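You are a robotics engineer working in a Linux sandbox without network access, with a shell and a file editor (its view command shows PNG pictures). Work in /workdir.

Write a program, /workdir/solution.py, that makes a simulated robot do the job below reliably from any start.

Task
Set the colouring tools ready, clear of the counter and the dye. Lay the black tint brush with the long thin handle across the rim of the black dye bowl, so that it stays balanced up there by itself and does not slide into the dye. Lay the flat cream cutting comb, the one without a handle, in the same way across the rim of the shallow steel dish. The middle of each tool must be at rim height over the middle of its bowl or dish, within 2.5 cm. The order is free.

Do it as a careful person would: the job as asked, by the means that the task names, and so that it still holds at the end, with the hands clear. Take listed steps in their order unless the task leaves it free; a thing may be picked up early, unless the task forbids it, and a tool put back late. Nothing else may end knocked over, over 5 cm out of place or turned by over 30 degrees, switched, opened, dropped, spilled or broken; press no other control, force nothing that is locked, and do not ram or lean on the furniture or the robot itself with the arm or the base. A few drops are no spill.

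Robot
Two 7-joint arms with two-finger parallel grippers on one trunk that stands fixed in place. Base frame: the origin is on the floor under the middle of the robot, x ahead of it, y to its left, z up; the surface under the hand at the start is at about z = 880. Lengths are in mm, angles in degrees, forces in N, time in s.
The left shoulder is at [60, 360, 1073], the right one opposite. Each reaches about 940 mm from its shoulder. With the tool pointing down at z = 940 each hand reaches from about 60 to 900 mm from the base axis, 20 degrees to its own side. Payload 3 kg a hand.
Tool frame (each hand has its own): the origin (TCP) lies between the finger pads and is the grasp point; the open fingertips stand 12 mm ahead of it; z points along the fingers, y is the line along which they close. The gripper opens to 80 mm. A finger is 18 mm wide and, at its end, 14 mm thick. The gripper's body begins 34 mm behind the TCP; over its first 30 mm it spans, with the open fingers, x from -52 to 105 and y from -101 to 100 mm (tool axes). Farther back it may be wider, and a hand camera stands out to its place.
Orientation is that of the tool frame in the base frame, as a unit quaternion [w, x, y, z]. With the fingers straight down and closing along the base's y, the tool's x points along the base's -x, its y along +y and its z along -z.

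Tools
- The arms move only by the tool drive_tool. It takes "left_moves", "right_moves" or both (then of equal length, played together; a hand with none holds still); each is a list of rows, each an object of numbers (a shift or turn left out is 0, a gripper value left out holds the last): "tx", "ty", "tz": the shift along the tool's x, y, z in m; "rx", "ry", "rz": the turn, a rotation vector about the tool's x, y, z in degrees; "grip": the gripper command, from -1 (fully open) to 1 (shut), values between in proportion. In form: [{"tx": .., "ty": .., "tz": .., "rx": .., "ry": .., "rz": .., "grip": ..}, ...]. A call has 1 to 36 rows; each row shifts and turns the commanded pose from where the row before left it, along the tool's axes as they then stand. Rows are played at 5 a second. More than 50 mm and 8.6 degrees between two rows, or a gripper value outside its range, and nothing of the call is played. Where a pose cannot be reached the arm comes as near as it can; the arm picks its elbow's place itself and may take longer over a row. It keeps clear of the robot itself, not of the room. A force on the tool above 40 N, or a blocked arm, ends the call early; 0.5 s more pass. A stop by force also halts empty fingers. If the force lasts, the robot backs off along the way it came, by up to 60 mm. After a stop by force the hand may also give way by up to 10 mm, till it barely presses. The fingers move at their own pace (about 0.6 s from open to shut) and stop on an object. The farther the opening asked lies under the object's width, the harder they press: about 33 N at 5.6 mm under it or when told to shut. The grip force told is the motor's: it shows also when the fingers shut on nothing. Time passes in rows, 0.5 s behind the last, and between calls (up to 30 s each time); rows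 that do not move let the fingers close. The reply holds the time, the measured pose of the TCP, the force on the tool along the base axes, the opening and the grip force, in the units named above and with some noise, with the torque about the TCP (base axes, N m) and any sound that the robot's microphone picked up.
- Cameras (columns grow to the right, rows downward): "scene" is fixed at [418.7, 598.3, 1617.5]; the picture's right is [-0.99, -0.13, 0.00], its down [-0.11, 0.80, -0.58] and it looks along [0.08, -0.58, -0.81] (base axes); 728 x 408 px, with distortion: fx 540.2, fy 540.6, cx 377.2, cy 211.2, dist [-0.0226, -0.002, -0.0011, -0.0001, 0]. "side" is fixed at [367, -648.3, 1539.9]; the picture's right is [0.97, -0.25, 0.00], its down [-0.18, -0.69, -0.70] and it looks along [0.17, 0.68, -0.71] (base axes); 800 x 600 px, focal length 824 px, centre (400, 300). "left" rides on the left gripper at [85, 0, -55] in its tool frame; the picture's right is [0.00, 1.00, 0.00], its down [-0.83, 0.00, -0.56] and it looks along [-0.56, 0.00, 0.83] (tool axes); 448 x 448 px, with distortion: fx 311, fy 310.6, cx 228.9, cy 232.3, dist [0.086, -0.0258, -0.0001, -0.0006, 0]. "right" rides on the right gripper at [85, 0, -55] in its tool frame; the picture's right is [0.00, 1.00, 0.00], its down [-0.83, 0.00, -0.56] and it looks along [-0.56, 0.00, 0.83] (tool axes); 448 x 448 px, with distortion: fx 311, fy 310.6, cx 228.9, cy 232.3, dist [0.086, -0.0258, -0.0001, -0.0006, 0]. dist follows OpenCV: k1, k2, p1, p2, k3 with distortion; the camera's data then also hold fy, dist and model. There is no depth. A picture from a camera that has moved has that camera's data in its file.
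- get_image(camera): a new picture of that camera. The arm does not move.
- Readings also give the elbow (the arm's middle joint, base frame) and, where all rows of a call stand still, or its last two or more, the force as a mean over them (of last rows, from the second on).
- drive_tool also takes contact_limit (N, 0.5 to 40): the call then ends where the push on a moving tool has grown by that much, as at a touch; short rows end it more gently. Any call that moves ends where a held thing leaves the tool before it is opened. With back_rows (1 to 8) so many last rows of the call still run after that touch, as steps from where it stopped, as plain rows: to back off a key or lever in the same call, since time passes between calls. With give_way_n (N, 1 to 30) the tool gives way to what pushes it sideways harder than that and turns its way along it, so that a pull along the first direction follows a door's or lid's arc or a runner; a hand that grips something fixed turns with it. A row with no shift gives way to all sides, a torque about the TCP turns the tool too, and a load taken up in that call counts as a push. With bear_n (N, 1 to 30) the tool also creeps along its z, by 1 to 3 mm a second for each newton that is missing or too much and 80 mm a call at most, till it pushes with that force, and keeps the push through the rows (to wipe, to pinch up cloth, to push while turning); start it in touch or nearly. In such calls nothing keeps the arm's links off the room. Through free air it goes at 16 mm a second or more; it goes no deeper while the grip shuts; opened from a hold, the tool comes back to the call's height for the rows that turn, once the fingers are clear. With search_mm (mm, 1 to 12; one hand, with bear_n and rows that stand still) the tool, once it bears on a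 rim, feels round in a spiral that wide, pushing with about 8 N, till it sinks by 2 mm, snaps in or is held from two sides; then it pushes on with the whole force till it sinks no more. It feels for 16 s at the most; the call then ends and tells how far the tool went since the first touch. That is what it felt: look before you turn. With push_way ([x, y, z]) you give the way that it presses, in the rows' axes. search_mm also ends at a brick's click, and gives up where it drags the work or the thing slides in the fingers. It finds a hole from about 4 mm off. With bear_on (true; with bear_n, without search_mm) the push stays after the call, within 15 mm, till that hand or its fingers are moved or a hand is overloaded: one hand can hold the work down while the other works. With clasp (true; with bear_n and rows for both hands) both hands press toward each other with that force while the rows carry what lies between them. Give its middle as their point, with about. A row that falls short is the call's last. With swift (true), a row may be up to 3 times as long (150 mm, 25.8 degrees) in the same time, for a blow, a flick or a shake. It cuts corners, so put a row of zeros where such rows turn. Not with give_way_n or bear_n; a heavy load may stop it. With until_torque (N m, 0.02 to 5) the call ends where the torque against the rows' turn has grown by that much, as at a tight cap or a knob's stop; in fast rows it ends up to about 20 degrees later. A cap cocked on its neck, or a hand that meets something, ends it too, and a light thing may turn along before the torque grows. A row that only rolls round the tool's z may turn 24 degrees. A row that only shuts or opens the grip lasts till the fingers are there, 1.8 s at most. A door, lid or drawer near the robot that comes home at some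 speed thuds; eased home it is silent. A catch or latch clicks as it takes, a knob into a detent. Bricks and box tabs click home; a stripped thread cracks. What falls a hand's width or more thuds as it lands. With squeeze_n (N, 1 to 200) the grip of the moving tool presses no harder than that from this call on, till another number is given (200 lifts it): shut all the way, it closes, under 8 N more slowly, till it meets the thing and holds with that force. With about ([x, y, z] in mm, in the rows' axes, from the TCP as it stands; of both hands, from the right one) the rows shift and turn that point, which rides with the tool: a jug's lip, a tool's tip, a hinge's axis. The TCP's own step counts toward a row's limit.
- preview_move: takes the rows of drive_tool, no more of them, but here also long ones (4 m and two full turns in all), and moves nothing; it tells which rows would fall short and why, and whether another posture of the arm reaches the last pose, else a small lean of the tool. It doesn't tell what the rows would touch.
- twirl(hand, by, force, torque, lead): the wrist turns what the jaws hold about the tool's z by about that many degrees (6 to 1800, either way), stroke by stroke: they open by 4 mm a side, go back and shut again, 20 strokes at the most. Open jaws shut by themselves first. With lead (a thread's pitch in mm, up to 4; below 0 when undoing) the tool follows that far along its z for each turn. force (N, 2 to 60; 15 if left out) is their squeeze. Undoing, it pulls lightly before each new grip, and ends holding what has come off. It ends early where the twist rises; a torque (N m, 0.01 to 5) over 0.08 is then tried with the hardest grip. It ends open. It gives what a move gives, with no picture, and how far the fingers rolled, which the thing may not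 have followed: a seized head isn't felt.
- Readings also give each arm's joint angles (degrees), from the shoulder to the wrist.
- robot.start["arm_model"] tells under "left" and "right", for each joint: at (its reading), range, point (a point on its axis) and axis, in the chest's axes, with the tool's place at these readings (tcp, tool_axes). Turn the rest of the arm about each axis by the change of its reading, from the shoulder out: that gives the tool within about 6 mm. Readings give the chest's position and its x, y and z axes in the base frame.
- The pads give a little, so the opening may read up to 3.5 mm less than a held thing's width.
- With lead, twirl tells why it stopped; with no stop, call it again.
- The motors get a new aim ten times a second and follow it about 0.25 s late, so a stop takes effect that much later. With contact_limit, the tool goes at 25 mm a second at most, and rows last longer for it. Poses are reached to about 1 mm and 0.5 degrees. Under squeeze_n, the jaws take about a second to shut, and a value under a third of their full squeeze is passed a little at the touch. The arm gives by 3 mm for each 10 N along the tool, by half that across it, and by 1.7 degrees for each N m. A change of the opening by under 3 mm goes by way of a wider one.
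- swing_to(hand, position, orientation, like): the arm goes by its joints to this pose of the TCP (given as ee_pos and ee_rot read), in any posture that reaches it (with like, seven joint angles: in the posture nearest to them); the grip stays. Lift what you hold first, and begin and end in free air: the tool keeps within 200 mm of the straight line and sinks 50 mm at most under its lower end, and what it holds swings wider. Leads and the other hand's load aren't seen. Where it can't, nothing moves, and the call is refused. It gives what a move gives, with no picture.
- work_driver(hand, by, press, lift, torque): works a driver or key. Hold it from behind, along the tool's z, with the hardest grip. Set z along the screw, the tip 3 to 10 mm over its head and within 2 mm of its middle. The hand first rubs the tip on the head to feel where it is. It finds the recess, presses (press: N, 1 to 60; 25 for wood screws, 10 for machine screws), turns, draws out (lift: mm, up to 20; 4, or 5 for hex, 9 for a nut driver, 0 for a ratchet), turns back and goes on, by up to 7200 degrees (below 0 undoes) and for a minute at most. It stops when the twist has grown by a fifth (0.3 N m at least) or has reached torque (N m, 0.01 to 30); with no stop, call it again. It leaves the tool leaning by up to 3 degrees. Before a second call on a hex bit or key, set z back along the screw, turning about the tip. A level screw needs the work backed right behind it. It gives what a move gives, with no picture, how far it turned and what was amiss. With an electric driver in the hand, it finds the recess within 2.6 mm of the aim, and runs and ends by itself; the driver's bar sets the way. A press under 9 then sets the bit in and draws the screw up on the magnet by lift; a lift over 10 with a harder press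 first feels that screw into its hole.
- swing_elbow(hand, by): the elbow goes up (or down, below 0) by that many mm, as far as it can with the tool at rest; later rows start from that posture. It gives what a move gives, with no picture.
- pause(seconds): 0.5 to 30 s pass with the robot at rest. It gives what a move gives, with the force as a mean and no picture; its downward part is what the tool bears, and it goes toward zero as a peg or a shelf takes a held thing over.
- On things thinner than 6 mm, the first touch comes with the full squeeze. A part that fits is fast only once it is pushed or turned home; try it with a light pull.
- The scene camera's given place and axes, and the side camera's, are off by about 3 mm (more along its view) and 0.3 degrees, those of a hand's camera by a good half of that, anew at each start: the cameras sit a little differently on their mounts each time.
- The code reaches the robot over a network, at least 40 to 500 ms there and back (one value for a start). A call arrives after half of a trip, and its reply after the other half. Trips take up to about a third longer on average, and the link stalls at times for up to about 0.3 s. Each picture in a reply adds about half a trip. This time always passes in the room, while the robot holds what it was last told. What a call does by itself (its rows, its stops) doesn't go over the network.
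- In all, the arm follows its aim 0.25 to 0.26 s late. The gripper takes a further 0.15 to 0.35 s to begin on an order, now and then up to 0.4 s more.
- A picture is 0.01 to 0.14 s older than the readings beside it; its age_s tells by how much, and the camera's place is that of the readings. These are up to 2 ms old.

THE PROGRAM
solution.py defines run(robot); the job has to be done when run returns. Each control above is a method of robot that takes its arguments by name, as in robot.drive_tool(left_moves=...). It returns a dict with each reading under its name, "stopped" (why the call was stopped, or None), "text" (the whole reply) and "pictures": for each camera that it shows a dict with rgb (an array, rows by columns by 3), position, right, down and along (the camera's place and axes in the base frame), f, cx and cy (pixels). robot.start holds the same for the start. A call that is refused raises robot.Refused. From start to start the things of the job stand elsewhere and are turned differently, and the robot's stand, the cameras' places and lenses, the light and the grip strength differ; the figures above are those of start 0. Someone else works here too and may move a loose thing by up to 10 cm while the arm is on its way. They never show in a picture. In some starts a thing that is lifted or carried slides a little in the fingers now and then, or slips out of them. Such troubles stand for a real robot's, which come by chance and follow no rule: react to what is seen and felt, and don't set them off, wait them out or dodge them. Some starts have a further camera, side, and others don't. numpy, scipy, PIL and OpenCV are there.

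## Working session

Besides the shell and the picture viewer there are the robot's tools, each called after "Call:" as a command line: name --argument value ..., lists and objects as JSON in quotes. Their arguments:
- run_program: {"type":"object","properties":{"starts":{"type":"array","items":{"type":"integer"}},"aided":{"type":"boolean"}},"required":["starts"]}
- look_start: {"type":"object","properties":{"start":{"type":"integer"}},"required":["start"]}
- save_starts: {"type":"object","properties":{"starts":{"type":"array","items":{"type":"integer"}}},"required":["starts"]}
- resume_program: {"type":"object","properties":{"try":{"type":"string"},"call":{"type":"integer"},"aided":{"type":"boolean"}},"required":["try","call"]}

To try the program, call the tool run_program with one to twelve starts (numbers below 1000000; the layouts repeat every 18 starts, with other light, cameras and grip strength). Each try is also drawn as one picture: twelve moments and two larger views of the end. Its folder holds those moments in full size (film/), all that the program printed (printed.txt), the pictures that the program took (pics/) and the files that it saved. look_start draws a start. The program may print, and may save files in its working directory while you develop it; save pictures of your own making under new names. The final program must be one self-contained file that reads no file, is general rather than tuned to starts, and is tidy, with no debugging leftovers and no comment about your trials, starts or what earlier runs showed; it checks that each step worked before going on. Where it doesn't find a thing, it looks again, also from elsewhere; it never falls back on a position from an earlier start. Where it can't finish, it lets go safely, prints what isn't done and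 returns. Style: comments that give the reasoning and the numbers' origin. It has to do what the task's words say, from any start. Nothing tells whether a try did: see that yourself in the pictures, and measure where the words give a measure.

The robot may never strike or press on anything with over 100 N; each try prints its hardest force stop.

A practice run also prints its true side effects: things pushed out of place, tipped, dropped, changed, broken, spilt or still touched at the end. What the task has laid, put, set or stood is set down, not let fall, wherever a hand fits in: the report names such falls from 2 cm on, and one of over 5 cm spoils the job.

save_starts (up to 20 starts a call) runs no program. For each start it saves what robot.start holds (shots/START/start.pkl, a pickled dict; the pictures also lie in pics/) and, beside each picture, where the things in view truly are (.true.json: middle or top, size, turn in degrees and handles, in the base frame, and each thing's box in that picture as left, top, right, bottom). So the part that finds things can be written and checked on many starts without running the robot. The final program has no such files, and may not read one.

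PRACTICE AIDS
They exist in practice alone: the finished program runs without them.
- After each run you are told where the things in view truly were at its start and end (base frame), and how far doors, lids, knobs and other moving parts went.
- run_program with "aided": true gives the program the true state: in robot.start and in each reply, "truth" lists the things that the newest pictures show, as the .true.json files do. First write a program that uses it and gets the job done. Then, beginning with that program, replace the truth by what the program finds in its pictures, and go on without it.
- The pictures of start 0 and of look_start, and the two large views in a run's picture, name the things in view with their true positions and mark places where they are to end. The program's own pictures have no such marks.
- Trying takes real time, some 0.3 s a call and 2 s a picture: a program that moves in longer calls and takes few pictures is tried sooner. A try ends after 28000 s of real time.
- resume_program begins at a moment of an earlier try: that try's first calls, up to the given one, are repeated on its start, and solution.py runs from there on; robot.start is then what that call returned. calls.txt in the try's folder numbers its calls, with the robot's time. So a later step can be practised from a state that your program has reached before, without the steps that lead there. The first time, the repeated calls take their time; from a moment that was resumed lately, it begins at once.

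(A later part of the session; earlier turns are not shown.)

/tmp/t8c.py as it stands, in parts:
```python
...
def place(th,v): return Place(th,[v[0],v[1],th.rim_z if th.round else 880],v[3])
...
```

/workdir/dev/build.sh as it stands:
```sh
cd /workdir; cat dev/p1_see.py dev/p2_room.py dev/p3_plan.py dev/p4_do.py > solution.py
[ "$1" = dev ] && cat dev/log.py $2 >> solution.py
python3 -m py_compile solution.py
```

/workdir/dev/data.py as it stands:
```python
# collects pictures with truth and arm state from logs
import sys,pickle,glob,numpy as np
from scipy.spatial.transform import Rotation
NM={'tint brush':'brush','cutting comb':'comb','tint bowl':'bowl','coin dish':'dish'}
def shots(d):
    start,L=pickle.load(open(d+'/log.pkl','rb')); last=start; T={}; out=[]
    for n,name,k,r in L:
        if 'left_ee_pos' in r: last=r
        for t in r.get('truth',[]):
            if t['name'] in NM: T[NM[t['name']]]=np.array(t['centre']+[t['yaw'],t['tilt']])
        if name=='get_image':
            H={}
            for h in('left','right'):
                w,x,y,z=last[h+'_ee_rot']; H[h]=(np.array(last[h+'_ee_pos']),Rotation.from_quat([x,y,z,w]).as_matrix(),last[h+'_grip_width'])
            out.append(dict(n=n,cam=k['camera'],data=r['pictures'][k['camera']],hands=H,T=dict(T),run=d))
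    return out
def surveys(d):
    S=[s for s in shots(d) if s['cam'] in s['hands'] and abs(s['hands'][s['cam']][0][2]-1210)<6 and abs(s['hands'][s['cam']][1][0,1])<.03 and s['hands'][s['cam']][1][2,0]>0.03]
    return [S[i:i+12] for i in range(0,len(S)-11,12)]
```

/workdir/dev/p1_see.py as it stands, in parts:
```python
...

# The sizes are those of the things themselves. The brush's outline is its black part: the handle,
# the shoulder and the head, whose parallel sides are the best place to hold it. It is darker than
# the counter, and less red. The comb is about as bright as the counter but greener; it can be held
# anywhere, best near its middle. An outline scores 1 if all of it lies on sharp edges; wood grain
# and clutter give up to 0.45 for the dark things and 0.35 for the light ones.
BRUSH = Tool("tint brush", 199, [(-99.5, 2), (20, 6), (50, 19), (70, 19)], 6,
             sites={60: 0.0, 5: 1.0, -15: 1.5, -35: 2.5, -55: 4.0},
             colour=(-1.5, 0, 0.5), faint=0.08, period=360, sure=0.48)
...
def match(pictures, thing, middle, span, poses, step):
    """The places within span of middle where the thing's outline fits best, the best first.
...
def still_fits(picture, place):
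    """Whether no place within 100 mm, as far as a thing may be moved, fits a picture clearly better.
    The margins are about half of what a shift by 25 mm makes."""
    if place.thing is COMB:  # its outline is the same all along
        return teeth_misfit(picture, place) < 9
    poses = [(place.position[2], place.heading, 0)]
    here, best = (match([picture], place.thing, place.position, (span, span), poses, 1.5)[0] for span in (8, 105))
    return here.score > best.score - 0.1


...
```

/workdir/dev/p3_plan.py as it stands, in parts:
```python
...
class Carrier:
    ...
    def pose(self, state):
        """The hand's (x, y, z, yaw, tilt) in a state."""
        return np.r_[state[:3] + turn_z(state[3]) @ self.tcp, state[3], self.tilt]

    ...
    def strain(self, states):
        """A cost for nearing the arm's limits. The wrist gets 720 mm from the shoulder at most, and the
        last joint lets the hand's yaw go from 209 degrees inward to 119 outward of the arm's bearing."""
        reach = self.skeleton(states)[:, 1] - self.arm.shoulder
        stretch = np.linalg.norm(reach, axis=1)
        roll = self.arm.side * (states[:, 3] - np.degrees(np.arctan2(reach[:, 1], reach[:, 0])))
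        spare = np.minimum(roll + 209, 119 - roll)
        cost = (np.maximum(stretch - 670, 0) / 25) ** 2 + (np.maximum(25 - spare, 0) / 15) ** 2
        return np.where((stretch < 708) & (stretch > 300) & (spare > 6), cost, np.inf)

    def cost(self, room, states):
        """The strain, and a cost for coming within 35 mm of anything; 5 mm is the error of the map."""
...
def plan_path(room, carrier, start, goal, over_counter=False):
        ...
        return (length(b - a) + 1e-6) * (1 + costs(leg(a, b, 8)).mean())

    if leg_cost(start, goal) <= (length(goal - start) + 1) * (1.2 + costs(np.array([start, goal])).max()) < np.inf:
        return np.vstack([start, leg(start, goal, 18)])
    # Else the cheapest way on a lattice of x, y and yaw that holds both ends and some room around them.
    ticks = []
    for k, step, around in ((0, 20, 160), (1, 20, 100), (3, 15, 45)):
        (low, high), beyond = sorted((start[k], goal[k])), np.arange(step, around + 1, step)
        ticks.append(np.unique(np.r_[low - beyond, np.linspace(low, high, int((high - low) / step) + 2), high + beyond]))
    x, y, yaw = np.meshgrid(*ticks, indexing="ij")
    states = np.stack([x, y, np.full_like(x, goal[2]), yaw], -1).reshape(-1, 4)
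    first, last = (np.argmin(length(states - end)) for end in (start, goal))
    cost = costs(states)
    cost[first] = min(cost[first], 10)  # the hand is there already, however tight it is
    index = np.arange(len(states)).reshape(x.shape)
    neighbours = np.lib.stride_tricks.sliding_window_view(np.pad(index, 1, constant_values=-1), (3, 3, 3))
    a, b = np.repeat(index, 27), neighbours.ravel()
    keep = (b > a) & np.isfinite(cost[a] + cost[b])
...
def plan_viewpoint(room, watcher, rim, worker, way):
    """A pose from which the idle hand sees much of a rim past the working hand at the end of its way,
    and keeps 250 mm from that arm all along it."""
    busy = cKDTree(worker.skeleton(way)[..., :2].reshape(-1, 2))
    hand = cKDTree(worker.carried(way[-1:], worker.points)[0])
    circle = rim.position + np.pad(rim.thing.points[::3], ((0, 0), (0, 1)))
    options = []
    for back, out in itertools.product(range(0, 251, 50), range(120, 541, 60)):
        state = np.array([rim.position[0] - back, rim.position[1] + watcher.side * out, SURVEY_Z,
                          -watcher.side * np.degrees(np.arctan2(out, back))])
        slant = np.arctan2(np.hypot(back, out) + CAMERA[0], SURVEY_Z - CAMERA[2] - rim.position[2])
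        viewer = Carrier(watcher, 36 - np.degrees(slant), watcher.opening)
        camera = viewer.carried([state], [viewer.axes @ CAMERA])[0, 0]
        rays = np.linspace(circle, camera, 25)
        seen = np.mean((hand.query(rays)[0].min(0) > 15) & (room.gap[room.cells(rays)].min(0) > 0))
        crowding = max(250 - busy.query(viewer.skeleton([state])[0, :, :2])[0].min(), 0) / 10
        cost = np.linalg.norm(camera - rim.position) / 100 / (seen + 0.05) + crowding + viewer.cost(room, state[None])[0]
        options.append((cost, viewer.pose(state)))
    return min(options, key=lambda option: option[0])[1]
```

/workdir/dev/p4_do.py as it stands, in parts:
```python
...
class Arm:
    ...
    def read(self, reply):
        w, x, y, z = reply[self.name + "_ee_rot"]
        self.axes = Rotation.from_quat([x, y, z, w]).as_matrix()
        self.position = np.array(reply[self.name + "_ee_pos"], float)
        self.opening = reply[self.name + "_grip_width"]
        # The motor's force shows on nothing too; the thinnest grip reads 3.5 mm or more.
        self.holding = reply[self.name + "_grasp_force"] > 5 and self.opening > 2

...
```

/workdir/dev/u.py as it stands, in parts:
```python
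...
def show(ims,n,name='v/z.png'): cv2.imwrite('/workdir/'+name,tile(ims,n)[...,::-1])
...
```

```bash
cd /workdir && cat dev/p4_do.py; cat dev/log.py; cat dev/t8.py; cat dev/x3.py
```

```text
# ---------------------------------------------------------------------------------------- moving


class Setback(Exception):
    """A step did not work; the job goes on from a fresh survey."""


def row(shift, turn):
    return dict(zip(("tx", "ty", "tz", "rx", "ry", "rz"), map(float, (*shift / 1000, *turn))))


def turn_between(a, b):
    return Rotation.from_matrix(a.T @ b).as_rotvec(degrees=True)


class Arm:
    """A pose is (x, y, z, yaw, tilt). Rows add to the commanded pose, so that is kept, as aim."""

    def __init__(self, robot, name):
        self.robot, self.name, self.side = robot, name, 1 if name == "left" else -1
        self.shoulder = np.add(robot.start["chest position"], robot.start["arm_model"][name]["point"][0])
        self.rest = np.array([480, 400 * self.side, SURVEY_Z, 0, 0])  # out of the other hand's way and view
        self.aim = self.rest
        self.read(robot.start)
        self.aim = self.pose()

    def read(self, reply):
        w, x, y, z = reply[self.name + "_ee_rot"]
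        self.axes = Rotation.from_quat([x, y, z, w]).as_matrix()
        self.position = np.array(reply[self.name + "_ee_pos"], float)
        self.opening = reply[self.name + "_grip_width"]
        # The motor's force shows on nothing too; the thinnest grip reads 3.5 mm or more.
        self.holding = reply[self.name + "_grasp_force"] > 5 and self.opening > 2

    def pose(self):
        yaw = np.degrees(np.arctan2(-self.axes[0, 1], self.axes[1, 1]))
        yaw += 360 * np.round((self.aim[3] - yaw) / 360)
        return np.r_[self.position, yaw, np.degrees(np.arcsin(self.axes[2, 0]))]

    def at_height(self, z):
        return np.r_[self.aim[:2], z, self.aim[3:]]

    def rows_to(self, poses, step):
        """Rows through the poses, each of at most step mm and 6 degrees."""
        rows = []
        for pose in poses:
            change = pose - self.aim
            count = int(max(np.linalg.norm(change[:3]) / step, np.linalg.norm(change[3:]) / 6)) + 1
            for _ in range(count):
                axes, self.aim = hand_axes(*self.aim[3:]), self.aim + change / count
                rows.append(row(axes.T @ change[:3] / count, turn_between(axes, hand_axes(*self.aim[3:]))))
        return rows

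    def play(self, rows, **options):
        """Play the rows; returns why they were stopped, or None."""
        for first in range(0, len(rows), 36):
            try:
                reply = self.robot.drive_tool(**{self.name + "_moves": rows[first:first + 36]}, **options)
            except self.robot.Refused as refusal:
                self.aim = self.pose()
                raise Setback(f"the {self.name} arm refused: {refusal}") from refusal
            self.read(reply)
            if reply["stopped"]:
                self.aim = self.pose()
                return reply["stopped"]
        return None

    def move(self, *poses, step=30):
        """Go through the poses, and see that the last is reached."""
        rows = self.rows_to(poses, step)
        for _ in range(3):
            stopped = self.play(rows)
            if stopped:
                raise Setback(f"the {self.name} arm was stopped: {stopped}")
            shift, turn = self.aim[:3] - self.position, turn_between(self.axes, hand_axes(*self.aim[3:]))
            # Poses are reached to 1 mm and 0.5 degrees; a few times that is drift, and more is a limit.
            miss = max(np.linalg.norm(shift), np.linalg.norm(turn) / 0.5)
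            if miss < 3.5:
                return
            if miss > 16:
                break
            rows = [row(self.axes.T @ shift, turn)]
        self.aim = self.pose()
        raise Setback(f"the {self.name} arm fell short")

    def feel_down(self, z):
        """Go down to z unless something is touched first; returns the height of that touch, or None.

        The last stretch is made at 3 mm/s and ends at 1.5 N, just above the noise, since little more
        would tip a vessel by its rim. The hand ends 0.6 mm higher, where its fingers move freely.
        """
        touch = None
        for height, step, limit in ((z + LIFT + 4, 4, 3), (z, 0.6, 1.5)):
            if self.aim[2] > height and self.play(self.rows_to([self.at_height(height)], step), contact_limit=limit):
                z = touch = self.position[2]
                break
        for _ in range(4):
            error = z + 0.6 - self.position[2]
            if abs(error) < 0.35:
                break
            self.play(self.rows_to([self.at_height(self.aim[2] + error)], 5))
        return touch

    def set_opening(self, opening):
        self.play([{"grip": float(1 - opening / 40)}, {}])

    def look(self):
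        data = self.robot.get_image(camera=self.name)["pictures"][self.name]
        return Picture(data, (self.position, self.axes, self.opening))

    def sweep(self, x):
        """Pictures across this hand's half of the counter, 70 mm apart: a fifth of their height, good for stereo."""
        pictures = []
        for y in range(380, 29, -70):
            self.move(np.array([x, self.side * y, SURVEY_Z, 0, 5]))
            pictures.append(self.look())
        self.move(self.rest)
        return pictures


# --------------------------------------------------------------------------------------- the job

TOLERANCE = 17  # the 25 mm asked, less what the cameras may be off
TRIES = 6  # for each tool; a mishap takes one or two


class Job:
    def __init__(self, robot):
        self.arms = [Arm(robot, "left"), Arm(robot, "right")]
        self.room = None
        self.last_at = {}  # where each tool was last seen or held
        self.fallen = set()  # the tools that have left the hand unasked and not been picked up since
        self.failures = collections.Counter()

    def run(self):
        tries = dict.fromkeys(JOBS, TRIES)
        undone = list(JOBS)
        while True:
            try:
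                self.survey()
                undone, seen = [job for job in JOBS if not self.done(*job)], True
            except Setback as setback:
                print(f"The survey failed: {setback}.")
                seen = False
            job = next((job for job in undone if tries[job]), None)
            if job is None:
                break
            tries[job] -= 1
            try:
                if seen:
                    self.transfer(*job)
            except Setback as setback:
                print(f"The {job[0].name} is not laid yet: {setback}.")
        for tool, vessel in undone:
            print(f"Not done: the {tool.name} is not seen to lie across the middle of the {vessel.name}.")

    def done(self, tool, vessel):
        place, rim = self.room.places.get(tool), self.room.places.get(vessel)
        return place and rim and not place.propped and np.linalg.norm(place.position - rim.position) < TOLERANCE

    def survey(self):
        for arm in self.arms:
            self.park(arm)
        cameras = [arm.sweep(550) for arm in self.arms]
        room = Room([pair for pictures in cameras for pair in zip(pictures, pictures[1:])])
        room.find_things(cameras, {})
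        if self.fallen or len(room.places) < 2 * len(JOBS):
            # Look from farther out and farther back as well, and for tools that do not lie level.
            cameras = [pictures + arm.sweep(630) + arm.sweep(460) for arm, pictures in zip(self.arms, cameras)]
            doubtful = [tool for tool in self.last_at if tool in self.fallen or tool not in room.places]
            room.find_things(cameras, {tool: self.last_at[tool] for tool in doubtful})
        self.last_at.update({tool: place.position for tool, place in room.places.items() if not tool.round})
        self.room = room

    def glide(self, arm, goal):
        """Bring the empty hand to a pose by a way that would be clear even at the lower end's height."""
        start = arm.aim
        carrier = Carrier(arm, max(start[4], goal[4], key=abs), arm.opening)
        path = plan_path(self.room, carrier, start[:4], np.r_[goal[:2], min(start[2], goal[2]), goal[3]])
        if path is None:
            raise Setback(f"there is no clear way for the {arm.name} hand")
        poses = np.linspace(start, goal, max(len(path), 2))
        poses[:, [0, 1, 3]] = path[:, [0, 1, 3]]
        arm.move(*poses[1:])

    def park(self, arm):
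        if self.room:
            with contextlib.suppress(Setback):
                self.glide(arm, arm.rest)
        # With no map or no way through it, go straight up as far as the arm will, and then across.
        if arm.aim[2] < SURVEY_Z - 5:
            arm.play(arm.rows_to([arm.at_height(SURVEY_Z)], 15))
            arm.aim = arm.pose()
        arm.move(arm.rest)
        if arm.opening < 75:
            arm.set_opening(80)

    def transfer(self, tool, vessel):
        """Lay the tool across the vessel. If it is propped up, or no one grip serves at both ends of
        the way, lay it flat on a free part of the counter instead, for the next try."""
        room = self.room
        for thing in (tool, vessel):
            if thing not in room.places:
                raise Setback(f"the {thing.name} is not to be seen")
        place, rim = room.places.pop(tool), room.places[vessel]
        direct = not place.propped and plan_transfer(room, self.arms, place, spots_across(rim), self.failures)
        plan = direct or plan_transfer(room, self.arms, place, spots_aside(room, tool, rim), self.failures)
        if not plan:
            raise Setback("there is no clear grip on it")
        grip, pick, way, lay = plan
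        watch = direct and self.post_watcher(grip, place, rim, np.vstack([way, lay]))
        try:
            self.pick(grip, place, pick, way[0])
            if not self.carry(grip, way, lay) or (watch and not watch()):
                self.put_aside(grip, rim)
        except Setback:
            self.failures[grip.key] += 1
            if grip.arm.holding:  # set it down on whatever is below, rather than drop it
                grip.arm.feel_down(COUNTER_Z + grip.loaded.tcp[2] - 3)
            raise
        finally:
            self.let_go(grip)

    def post_watcher(self, grip, place, rim, way):
        """Let the idle hand watch the vessel, which the working hand hides from its own camera and
        which someone may move. Returns a function that tells whether it is still in place."""
        arm, watcher = grip.arm, next(other for other in self.arms if other is not grip.arm)
        self.glide(watcher, plan_viewpoint(self.room, watcher, rim, grip.loaded, way))
        before = watcher.look()
        before.mark(place.hull(3), HIDDEN)
        if not still_fits(before, rim):
            raise Setback(f"the {rim.thing.name} has been moved")

        def watch():
            after = watcher.look()
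            after.mark(self.held(grip).hull(6), HIDDEN)
            for part in hand_parts(arm.opening):
                after.mark(arm.position + part @ arm.axes.T, HIDDEN)
            return stands_still(before, after, rim)

        return watch

    @staticmethod
    def held(grip):
        """The place of a tool that is held level."""
        yaw = grip.arm.aim[3]
        return Place(grip.tool, grip.arm.position - turn_z(yaw) @ grip.loaded.tcp, yaw - grip.flip)

    def pick(self, grip, place, state, lifted):
        arm, pose = grip.arm, grip.empty.pose(state)
        arm.set_opening(grip.opening)
        self.glide(arm, pose + [0, 0, HOVER, 0, 0])
        # Beside a tool on the counter the fingers feel for the counter; on a rim there may be nothing to feel.
        touch = arm.feel_down(pose[2] - 3 * (state[2] == COUNTER_Z))
        if touch and touch > pose[2] + grip.depth + 2.5:
            raise Setback("a finger came down on something")
        if not place.propped:
            # The fingers would not notice if someone had moved it along its own length meanwhile.
            picture = arm.look()
            self.room.mark_vessels([picture])
            if not still_fits(picture, place):
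                raise Setback("it has been moved")
        arm.set_opening(0)
        if not arm.holding or abs(arm.opening - grip.width) > 5 + grip.depth:  # the pads give by up to 3.5 mm
            raise Setback("the fingers did not close on it")
        self.fallen.add(grip.tool)  # until it is let go on purpose
        arm.move(grip.empty.pose(lifted), step=8)

    def carry(self, grip, way, goal):
        """Take the tool along the way and lower it at the goal; returns whether it was felt to rest."""
        arm = grip.arm
        try:
            arm.move(*map(grip.loaded.pose, way))
            touch = arm.feel_down(grip.loaded.pose(goal)[2] - 3)
        finally:
            self.last_at[grip.tool] = self.held(grip).position
        if not arm.holding:
            raise Setback("it slipped from the fingers")
        return touch is not None

    def put_aside(self, grip, rim):
        """The vessel is not where it was. It may be up to 100 mm away, so lay the tool on the counter beyond that."""
        arm, room, vessel = grip.arm, self.room, rim.thing
        print(f"The {vessel.name} is no longer under the {grip.tool.name}, which is put aside.")
        room.places[vessel] = Place(Vessel(vessel.name, vessel.radius + 100, vessel.rim_z - COUNTER_Z, 0), rim.position)
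        start = np.r_[self.held(grip).position[:2], vessel.rim_z + LIFT, arm.aim[3]]
        arm.move(grip.loaded.pose(start), step=8)
        cost, goal = grip.best_state(room, grip.loaded, spots_aside(room, grip.tool, rim), start[3])
        way = plan_path(room, grip.loaded, start, np.r_[goal[:2], start[2], goal[3]], True) if cost < np.inf else None
        if way is None:
            raise Setback("there is no free place for it")
        self.carry(grip, way, goal)

    def let_go(self, grip):
        """Open just enough to clear the tool by 7 mm a side, and rise straight up from it."""
        arm = grip.arm
        if arm.holding:
            arm.set_opening(arm.opening + 15)
            self.fallen.discard(grip.tool)
        arm.move(arm.at_height(min(arm.aim[2] + HOVER, SURVEY_Z)), step=12)


def run(robot):
    Job(robot).run()


# ---- development logging ----
import pickle, builtins, traceback, time
_L = []; _T = open("log.txt", "w"); _P = []
def log(*a):
    _T.write(" ".join(str(x) for x in a).replace("array", "").replace("np.float64", "").replace("np.float32", "") + "\n"); _T.flush()
def print(*a):
    log("PRINT", *a); builtins.print(*a)
class _Proxy:
    def __init__(s, r): s.r = r; s.start = r.start; s.Refused = r.Refused; s.n = 0; s.truth = {}; s.t = 0; s.quiet = False
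    def __getattr__(s, name):
        def call(**k):
            rep = getattr(s.r, name)(**k); s.n += 1; s.t = rep.get("time", s.t)
            _L.append((s.n, name, k, dict(rep)))
            if name == "drive_tool" and (not s.quiet or rep["stopped"]):
                h = [h for h in ("left", "right") if h + "_moves" in k][0]
                extra = [l for l in rep["text"].split("\n") if not l.startswith(("left", "right", "chest", "time", "stop", "stops"))]
                log(f"   #{s.n} t{s.t} {h} n{len(k[h+'_moves'])}", rep[h + "_ee_pos"], "F", rep[h + "_ft_force"], "w", rep[h + "_grip_width"], rep[h + "_grasp_force"], (rep["stopped"] or "").split("; the comm")[0].replace("the force on the tool changed by as much as was asked", "TOUCH")[:90], extra or "")
            for t in rep.get("truth", []):
                if t["name"] in ("lid", "handled comb") or "size" not in t: continue
                v = np.array(t["centre"] + [t["yaw"], t["tilt"]])
                if t["name"] in s.truth and np.abs(s.truth[t["name"]] - v).max() > 2.5: log(f"   TRUTH #{s.n}", t["name"], v)
                elif t["name"] in s.truth: continue
                s.truth[t["name"]] = v
            return rep
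        return call
_NM = {"tint brush": "tint brush", "cutting comb": "cutting comb", "dye bowl": "tint bowl", "steel dish": "coin dish"}
def TRUE(thing):
    v = _P[0].truth[_NM[thing.name]]
    return Place(thing, (v[0], v[1], thing.rim_z if thing.round else v[2] - (4 if thing is BRUSH else 2)), v[3])
def _wrap(owner, name, after):
    f = owner[name] if isinstance(owner, dict) else getattr(owner, name)
    def g(*a, **k):
        t = time.process_time(); r = f(*a, **k); after(r, time.process_time() - t, *a); return r
    owner.__setitem__(name, g) if isinstance(owner, dict) else setattr(owner, name, g)
def _found(r, t, room, cameras, hints):
    log("FOUND #%d" % _P[0].n, "%.0fs" % t, len(cameras[0]), [h.name for h in hints])
    for th, p in room.places.items():
        log("    ", th.name, np.round(p.position), "h %.0f p %.0f" % (p.heading, p.pitch), "score %.2f" % p.score, "PROPPED" * p.propped, _P[0].truth.get(_NM[th.name], ""))
_wrap(Room, "find_things", _found)
_wrap(globals(), "plan_transfer", lambda r, t, *a: log("PLAN %.1fs" % t, r and (r[0].arm.name, r[0].key[2:], "tilt", r[0].loaded.tilt, round(r[0].empty.tilt), np.round(r[1]), len(r[2]), np.round(r[3]))))
_wrap(globals(), "plan_viewpoint", lambda r, t, *a: log("VIEW %.1fs" % t, np.round(r)))
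_wrap(globals(), "stands_still", lambda r, t, *a: log("STILL", r))
def _fits(r, t, picture, place):
    if place.thing is COMB: return log("FITS comb", r, teeth_misfit(picture, place))
    poses = [(place.position[2], place.heading, 0)]
    here = match([picture], place.thing, place.position, (8, 8), poses, 1.5)[0]
    other = [p for p in match([picture], place.thing, place.position, (105, 105), poses, 1.5) if np.linalg.norm(p.position - place.position) > 12][:1]
    log("FITS", place.thing.name, r, "here %.2f" % here.score, np.round(here.position - place.position)[:2], [("%.2f" % p.score, np.round(p.position - place.position)[:2]) for p in other])
_wrap(globals(), "still_fits", _fits)
_sweep = Arm.sweep
def _quiet(self, x):
    _P[0].quiet = True
    try: return _sweep(self, x)
    finally: _P[0].quiet = False
Arm.sweep = _quiet
_run = run
def run(robot):
    t = time.time()
    _P.append(_Proxy(robot))
    try: _run(_P[0])
    except Exception: log(traceback.format_exc()); raise
    finally: pickle.dump((dict(robot.start), _L), open("log.pkl", "wb")); log("real time", time.time() - t)
# offline planner test: t8.py seed count displacement [layouts]
import sys,time,json; sys.path.insert(0,'dev')
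from data import *
import u
exec(''.join(open(f'dev/{f}.py').read() for f in('p1_see','p2_room','p3_plan','p4_do')))
TH={'brush':BRUSH,'comb':COMB,'bowl':BOWL,'dish':DISH}
class R:
    start=pickle.load(open('shots/0/start.pkl','rb'))
arms=[Arm(R,'left'),Arm(R,'right')]
def place(th,v): return Place(th,[v[0],v[1],th.rim_z if th.round else 880],v[3])
def base_room(d='runs/006_start26'):
    s=surveys(d)[0]; cams=[[Picture(x['data'],x['hands'][c]) for x in s if x['cam']==c] for c in('left','right')]
    room=Room([p for c in cams for p in zip(c,c[1:])]); T=s[-1]['T']
    for n,th in TH.items(): room.places[th]=place(th,T[n])
    room.map_clutter(); return room,T['bowl'][:2]
def layout(room,b0,s):
    T={NM[t['name']]:np.array(t['centre']+[t['yaw']]) for f in glob.glob(f'shots/{s}/pics/*.true.json') for t in json.load(open(f))['things'] if t['name'] in NM}
    room.CORNER=Room.CORNER+[*(T['bowl'][:2]-b0),0]; room.places={th:place(th,T[n]) for n,th in TH.items()}
def draw(room):
    z=cv2.applyColorMap(np.clip(room.top*3,0,255).astype('u1'),cv2.COLORMAP_TURBO)[...,::-1].copy(); z[room.top<0]=255; z[(room.top<0)&(room.inland>0)]=220
    z=cv2.resize(z,None,fx=2,fy=2,interpolation=cv2.INTER_NEAREST)
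    for p in room.places.values(): cv2.polylines(z,[cv2.convexHull(((p.hull(0)[:,:2]-room.CORNER[:2])/2)[:,::-1].astype('i4'))],True,(0,0,0))
    return z
def dots(z,room,P,c):
    for p in ((P.reshape(-1,3)[:,:2]-room.CORNER[:2])/2).astype(int):
        if 0<=p[0]<z.shape[0] and 0<=p[1]<z.shape[1]: z[p[0],p[1]]=c
def shove(room,th,rng,most):
    old=room.places.pop(th)
    for _ in range(300):
        a=rng.uniform(0,6.3); p=Place(th,old.position+rng.uniform(.4,1)*most*np.array([np.cos(a),np.sin(a),0]),old.heading+rng.uniform(-20,20))
        pts=p.position+(np.pad(th.points,((0,0),(0,1)))+[0,0,880-th.rim_z] if th.round else th.footprint@p.axes.T)
        if room.clearance(pts).min()>6 and room.inland[room.cells(pts[:,:2])].min()>3: room.places[th]=p; return
    room.places[th]=old
def play(room,z,tag):
    out=tag
    for tool,ves in JOBS:
        for k in range(3):
            t=time.time(); pl,rim=room.places.pop(tool),room.places[ves]
            direct=plan_transfer(room,arms,pl,spots_across(rim),collections.Counter()); plan=direct or plan_transfer(room,arms,pl,spots_aside(room,tool,rim),collections.Counter())
            if not plan: out+=f' | {tool.name[-5:]} NONE'; room.places[tool]=pl; break
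            g,pick,way,lay=plan; gap=lambda c,s: room.clearance(c.carried([s],c.points)).min()
            pose=g.empty.pose(pick)+[0,0,HOVER,0,0]; ok=plan_path(room,Carrier(g.arm,pose[4],g.opening),g.arm.rest[:4],pose[:4]) is not None
            pose=g.loaded.pose(lay)+[0,0,HOVER,0,0]; ok2=plan_path(room,Carrier(g.arm,pose[4],g.opening),pose[:4],np.r_[g.arm.rest[:2],pose[2],0]) is not None
            out+=' | %s%s %s%d/%d/%d y%.0f>%.0f gap%.0f,%.0f%s%s%s'%(tool.name[-5:],'' if direct else ' ASIDE',g.arm.name[0],*g.key[2:],g.loaded.tilt,pick[3],lay[3],gap(g.empty,pick),gap(g.loaded,lay),' OFF' if direct and np.linalg.norm(lay[:3]-rim.position)>1 else '','' if ok else ' NOGLIDE','' if ok2 else ' NOBACK')
            dots(z,room,g.empty.carried([pick],g.empty.points),(0,0,255)); dots(z,room,g.loaded.carried([lay],g.loaded.points),(0,150,0)); dots(z,room,way[:,:3],(255,0,255))
            if direct:
                w=arms[g.arm is arms[0]]; v=plan_viewpoint(room,w,rim,g.loaded,np.vstack([way,lay])); c=Carrier(w,v[4],80); dots(z,room,c.carried([v[:4]],c.points),(255,128,0))
                out+=' v%s'%np.round(v[[0,1,3,4]]).astype(int)
            out+=' %.0fs'%(time.time()-t)
            room.places[tool]=Place(tool,lay[:3],lay[3]-g.flip)
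            if direct: break
    print(out,flush=True)
if __name__=='__main__':
    rng=np.random.default_rng(int(sys.argv[1])); n=int(sys.argv[2]); most=float(sys.argv[3]); room,b0=base_room(); ims=[]
    for s in [int(a) for a in sys.argv[4:]] or range(18):
        for k in range(n):
            layout(room,b0,s); tag=str(s)
            if most:
                nm=list(TH)[rng.integers(4)]; p0=room.places[TH[nm]].position; shove(room,TH[nm],rng,most); tag+=' %s%s'%(nm,np.round(room.places[TH[nm]].position-p0)[:2].astype(int))
            z=draw(room); play(room,z,tag); cv2.putText(z,tag,(5,25),0,.7,(0,0,0),2); ims.append(z[:,40:-40])
    pickle.dump(ims,open(f'v/t8_{sys.argv[1]}.pkl','wb')); u.show(ims[:6],3)
def _run(robot):
    job = Job(robot); job.survey(); arm = job.arms[1]; room = job.room; room.places.pop(BRUSH)
    for site, flip, tilt in ((85, 180, 0), (70, 180, -20), (5, 180, 0), (-35, 180, 0), (-75, 180, 10), (-90, 180, 20), (85, 0, 20)):
        robot.get_image(camera="scene"); arm.look()
        place = TRUE(BRUSH); place.position[2] = 880
        grip = Grip(arm, place, site, flip, tilt)
        cost, state = grip.best_state(room, grip.empty, np.array([[*place.position, place.heading, 0]]), 0)
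        log("SITE", site, flip, tilt, "cost", cost, "width", grip.width, place.position)
        if np.isinf(cost): continue
        try:
            way = np.vstack([np.linspace(state, state + [-10, -70, 0, 15], 5), np.linspace(state + [-10, -70, 0, 15], state, 5)]) + [0, 0, 30, 0]
            job.pick(grip, place, state, way[0]); arm.look()
            job.carry(grip, way, state)
        except Setback as s:
            log("SETBACK", s)
            if arm.holding: arm.feel_down(COUNTER_Z + grip.loaded.tcp[2] - 3)
        job.let_go(grip)
    job.park(arm)
```

```bash
cd /workdir && python3 - <<'E'
import re
p='dev/p1_see.py'; s=open(p).read()
s=s.replace("""sites={60: 0.0, 5: 1.0, -15: 1.5, -35: 2.5, -55: 4.0},""","""sites={60: 0.0, 70: 0.4, 5: 1.0, -15: 1.5, 85: 2.0, -35: 2.5, -55: 4.0},""")
s=s.replace("""# The sizes are those of the things themselves. The brush's outline is its black part: the handle,
# the shoulder and the head, whose parallel sides are the best place to hold it. It is darker than
# the counter, and less red. The comb is about as bright as the counter but greener; it can be held
# anywhere, best near its middle. An outline scores 1 if all of it lies on sharp edges; wood grain
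# and clutter give up to 0.45 for the dark things and 0.35 for the light ones.""",
"""# The sizes are those of the things themselves. The brush's outline is its black part: the handle,
# the shoulder and the head, whose parallel sides are the best place to hold it; the tapering handle
# and the bristles beyond the head serve where those are out of reach. It is darker than the counter,
# and less red. The comb is about as bright as the counter but greener; it can be held anywhere, best
# near its middle. An outline scores 1 if all of it lies on sharp edges; wood grain and clutter give
# up to 0.45 for the dark things and 0.35 for the light ones.""")
open(p,'w').write(s)
E
export OMP_NUM_THREADS=1
(timeout 550 python3 dev/t8.py 1 3 100 0 1 2 3 4 5 6 7 8 > v/t8a.txt 2>&1 &) ; timeout 550 python3 dev/t8.py 2 3 100 9 10 11 12 13 14 15 16 17 > v/t8b.txt 2>&1; sleep 5; cat v/t8a.txt v/t8b.txt | sed 's/ v\[[^]]*\]//g'
```

```text
0 comb[ 47 -14] |  comb l-60/0/-10 y-60>-5 gap29,43 1s | brush r60/180/0 y90>90 gap33,70 0s
0 bowl[-25  60] |  comb l0/0/0 y-78>-55 gap28,26 2s | brush r60/180/0 y90>90 gap85,50 0s
0 comb[-43  30] |  comb l15/0/0 y-88>-65 gap68,33 2s | brush r60/180/0 y90>90 gap33,50 0s
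1 comb[ 70 -12] |  comb r75/180/-20 y87>15 gap16,20 NOGLIDE NOBACK 2s | brush r60/180/0 y90>90 gap33,54 0s
1 comb[ 14 -76] |  comb r-60/180/0 y119>205 gap30,31 1s | brush r60/180/0 y90>90 gap33,49 0s
1 bowl[69 18] |  comb l-75/0/-10 y-78>20 gap25,27 2s | brush r60/180/0 y90>65 gap84,40 0s
2 comb[-85  -7] |  comb r30/180/0 y88>30 gap72,24 3s | brush r60/180/0 y90>90 gap33,49 0s
2 brush[ 35 -73] |  comb l-75/0/0 y-78>30 gap20,24 2s | brush r60/0/0 y-79>-80 gap58,50 0s
2 dish[ 17 -48] |  comb l-75/0/0 y-78>-40 gap20,20 2s | brush r60/180/0 y90>90 gap33,70 0s
3 brush[ 57 -72] |  comb l-75/180/10 y102>-155 gap14,23 2s | brush r60/0/0 y-75>-75 gap44,50 0s
3 comb[-16 -89] |  comb l15/0/0 y-87>-160 gap11,23 2s | brush r60/180/0 y90>90 gap33,52 0s
3 comb[ 44 -82] |  comb NONE | brush r60/180/0 y90>90 gap33,70 1s
4 comb[  7 -52] |  comb r15/180/-10 y115>25 gap38,33 3s | brush r60/180/0 y90>90 gap33,48 0s
4 brush[-42  41] |  comb r15/180/-10 y102>25 gap36,33 2s | brush r70/0/10 y-82>-80 gap20,49 0s
4 bowl[-32  24] |  comb r15/180/-10 y102>20 gap36,29 2s | brush r60/180/0 y90>90 gap53,48 0s
5 brush[-41  22] |  comb r60/180/-10 y102>15 gap40,34 2s | brush r70/0/0 y-85>-85 gap32,62 0s
5 dish[ 53 -57] |  comb l75/0/20 y-78>-215 gap34,16 3s | brush r60/180/0 y90>90 gap33,68 0s
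5 comb[55  0] |  comb l-60/180/10 y92>-180 gap30,33 2s | brush r60/180/0 y90>90 gap33,70 0s
6 comb[-5 86] |  comb l0/0/0 y-70>-65 gap34,34 1s | brush r60/180/0 y90>90 gap33,50 0s
6 brush[-34 -58] |  comb l0/0/0 y-78>-65 gap48,34 1s | brush r60/0/0 y-87>-80 gap92,55 0s
6 comb[-32  34] |  comb l0/0/0 y-90>-65 gap80,34 1s | brush r60/180/0 y90>90 gap33,50 0s
7 dish[-87 -46] |  comb l-75/180/20 y102>-170 gap11,35 1s | brush r60/180/0 y90>90 gap33,49 0s
7 brush[  5 -76] |  comb l-75/180/20 y102>-160 gap11,20 2s | brush r60/0/0 y-73>-75 gap74,56 0s
7 dish[-25 -65] |  comb l-75/180/20 y102>-200 gap11,34 1s | brush r60/180/0 y90>90 gap33,49 0s
8 brush[11 47] |  comb l-45/0/0 y-78>-150 gap28,40 2s | brush r85/0/20 y-90>-90 gap25,78 0s
8 comb[ 13 -56] |  comb l-60/0/-10 y-67>20 gap26,34 1s | brush r60/180/0 y90>90 gap33,70 0s
8 dish[ -5 -51] |  comb l-45/0/0 y-78>-125 gap28,36 2s | brush r60/180/0 y90>90 gap33,54 0s
9 dish[-67 -50] |  comb l-30/180/10 y102>70 gap36,35 1s | brush r60/180/0 y90>90 gap33,70 0s
9 comb[-45 -19] |  comb l15/0/0 y-81>-65 gap42,33 1s | brush r60/180/0 y90>90 gap33,53 0s
9 bowl[-25 -58] |  comb l-30/180/0 y102>-55 gap29,34 3s | brush r85/0/20 y-90>-90 gap12,104 0s
10 bowl[ 10 -58] |  comb l-15/0/0 y-78>-75 gap73,54 1s | brush r85/0/20 y-90>-90 gap21,51 0s
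10 brush[-16 -44] |  comb l-15/0/0 y-78>-35 gap73,39 1s | brush r60/180/0 y74>75 gap106,48 0s
10 comb[27 89] |  comb l-15/0/0 y-71>-35 gap41,39 2s | brush r60/180/0 y90>90 gap33,48 0s
11 comb[ 61 -47] |  comb l-75/0/-10 y-65>15 gap27,23 1s | brush r60/180/0 y90>90 gap33,53 1s
11 dish[-82   0] |  comb l-15/0/0 y-78>-45 gap50,34 2s | brush r60/180/0 y90>90 gap33,48 0s
11 dish[ 33 -54] |  comb l-45/0/-20 y-78>-45 gap22,23 NOGLIDE NOBACK 4s | brush r60/180/0 y90>90 gap33,70 0s
12 bowl[17 48] |  comb l-75/0/0 y-78>-15 gap25,38 1s | brush r60/180/0 y90>90 gap83,49 0s
12 dish[-51 -49] |  comb l-75/0/0 y-78>-5 gap25,37 0s | brush r60/180/0 y90>90 gap33,49 0s
12 bowl[  1 -74] |  comb l-75/0/0 y-78>-15 gap25,38 1s | brush r-55/180/20 y90>90 gap20,68 0s
13 brush[-40 -15] |  comb l-75/180/10 y102>-90 gap22,28 1s | brush r60/180/0 y82>80 gap79,54 0s
13 bowl[ 79 -37] |  comb l-75/180/10 y102>-90 gap22,28 1s | brush r60/180/0 y90>75 gap57,37 0s
13 brush[-18  39] |  comb l-75/180/10 y102>-90 gap22,28 1s | brush r70/180/-10 y86>85 gap31,52 0s
14 comb[-25  73] |  comb l30/0/0 y-87>-165 gap38,31 1s | brush r60/180/0 y90>90 gap33,70 0s
14 bowl[ 42 -10] |  comb l15/0/0 y-78>-165 gap32,31 1s | brush r60/180/0 y90>50 gap45,84 0s
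14 dish[ 76 -51] |  comb l-45/0/-20 y-78>15 gap23,24 NOGLIDE NOBACK 2s | brush r60/180/0 y90>90 gap33,55 0s
15 comb[-84 -26] |  comb l0/0/0 y-82>-80 gap60,34 1s | brush r60/180/0 y90>90 gap33,56 0s
15 brush[-11 -50] |  comb l-60/180/10 y102>-90 gap31,41 1s | brush r60/0/0 y-88>-85 gap79,56 0s
15 bowl[32 25] |  comb l-60/180/10 y102>-90 gap31,41 2s | brush r60/180/0 y90>90 gap68,40 0s
16 comb[-87  18] |  comb l75/0/10 y-93>-185 gap57,20 6s | brush r60/180/0 y90>90 gap33,70 0s
16 brush[-53  63] |  comb l-75/180/10 y102>-185 gap27,20 1s | brush r60/180/0 y73>75 gap49,92 0s
16 dish[-74  14] |  comb l-60/0/-10 y-78>-35 gap9,16 2s | brush r60/180/0 y90>90 gap33,70 0s
17 comb[ 43 -34] |  comb NONE | brush r60/180/0 y90>90 gap33,70 0s
17 bowl[-20 -82] |  comb l-60/180/10 y102>-190 gap20,16 3s | brush r-55/180/20 y90>90 gap23,88 0s
17 dish[-80 -10] |  comb l-45/0/0 y-78>-35 gap28,36 1s | brush r60/180/0 y90>90 gap33,50 0s
```

```bash
cd /workdir && sed -i 's/(stretch > 300)/(stretch > 250)/' dev/p3_plan.py && python3 - <<'E'
import pickle,sys
sys.path.insert(0,'dev'); import u
a=pickle.load(open('v/t8_1.pkl','rb')); b=pickle.load(open('v/t8_2.pkl','rb'))
u.show([a[11],b[24],a[21],b[23]],2)
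E
```

```text
(no output)
```

View /workdir/v/z.png

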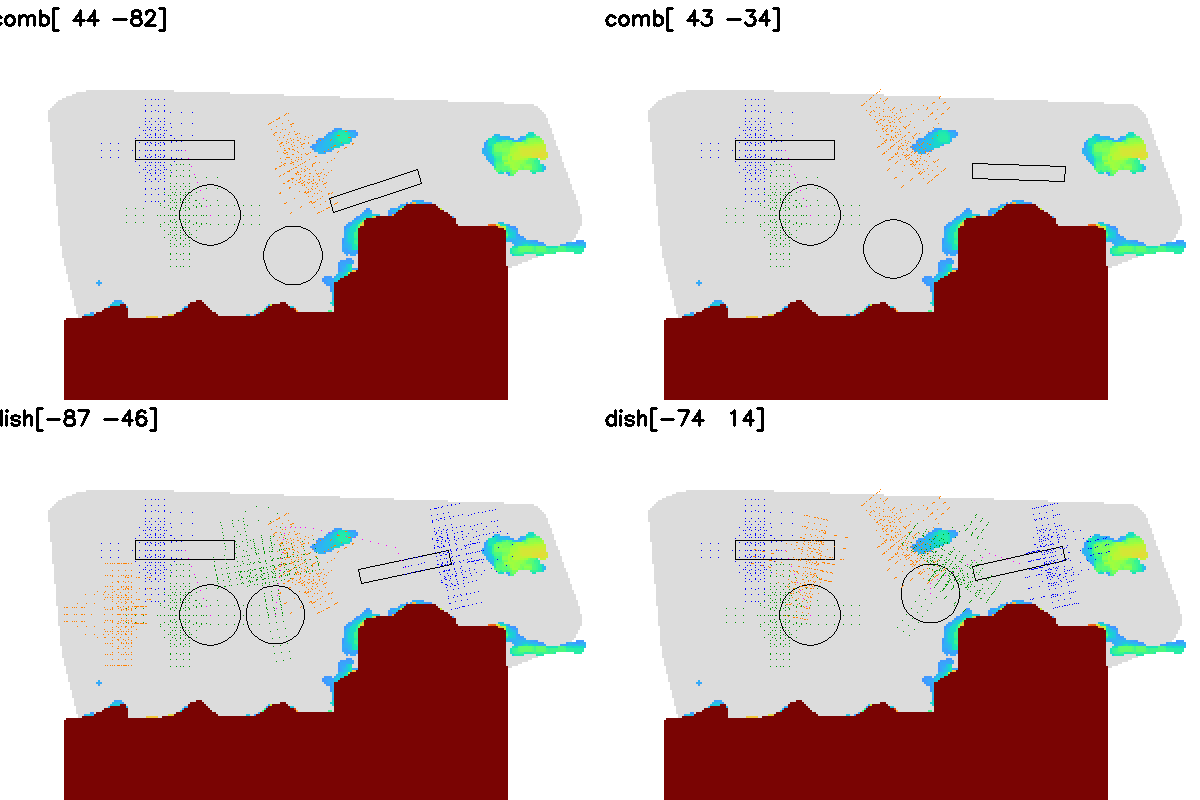

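```bash
cd /workdir && python3 - <<'E'
p='dev/p3_plan.py'; s=open(p).read()
s=s.replace("""        ticks.append(np.unique(np.r_[low - beyond, np.linspace(low, high, int((high - low) / step) + 2), high + beyond]))
""","""        between = np.linspace(low, high, int((high - low) / step) + 2)
        ticks.append(np.unique(np.r_[low - beyond, between, high + beyond]))
""")
s=s.replace("""        cost = np.linalg.norm(camera - rim.position) / 100 / (seen + 0.05) + crowding + viewer.cost(room, state[None])[0]
        options.append((cost, viewer.pose(state)))
""","""        dimness = np.linalg.norm(camera - rim.position) / 100 / (seen + 0.05)
        options.append((dimness + crowding + viewer.cost(room, state[None])[0], viewer.pose(state)))
""")
open(p,'w').write(s)
p='dev/p1_see.py'; s=open(p).read()
s=s.replace("""    here, best = (match([picture], place.thing, place.position, (span, span), poses, 1.5)[0] for span in (8, 105))
""","""    spans = (8 if place.thing.round else 11, 105)  # seen from close by, a tool seems up to 10 mm off
    here, best = (match([picture], place.thing, place.position, (span, span), poses, 1.5)[0] for span in spans)
""")
open(p,'w').write(s)
E
sh dev/build.sh dev; awk 'length>120' dev/p*.py
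```

```text
(no output)
```

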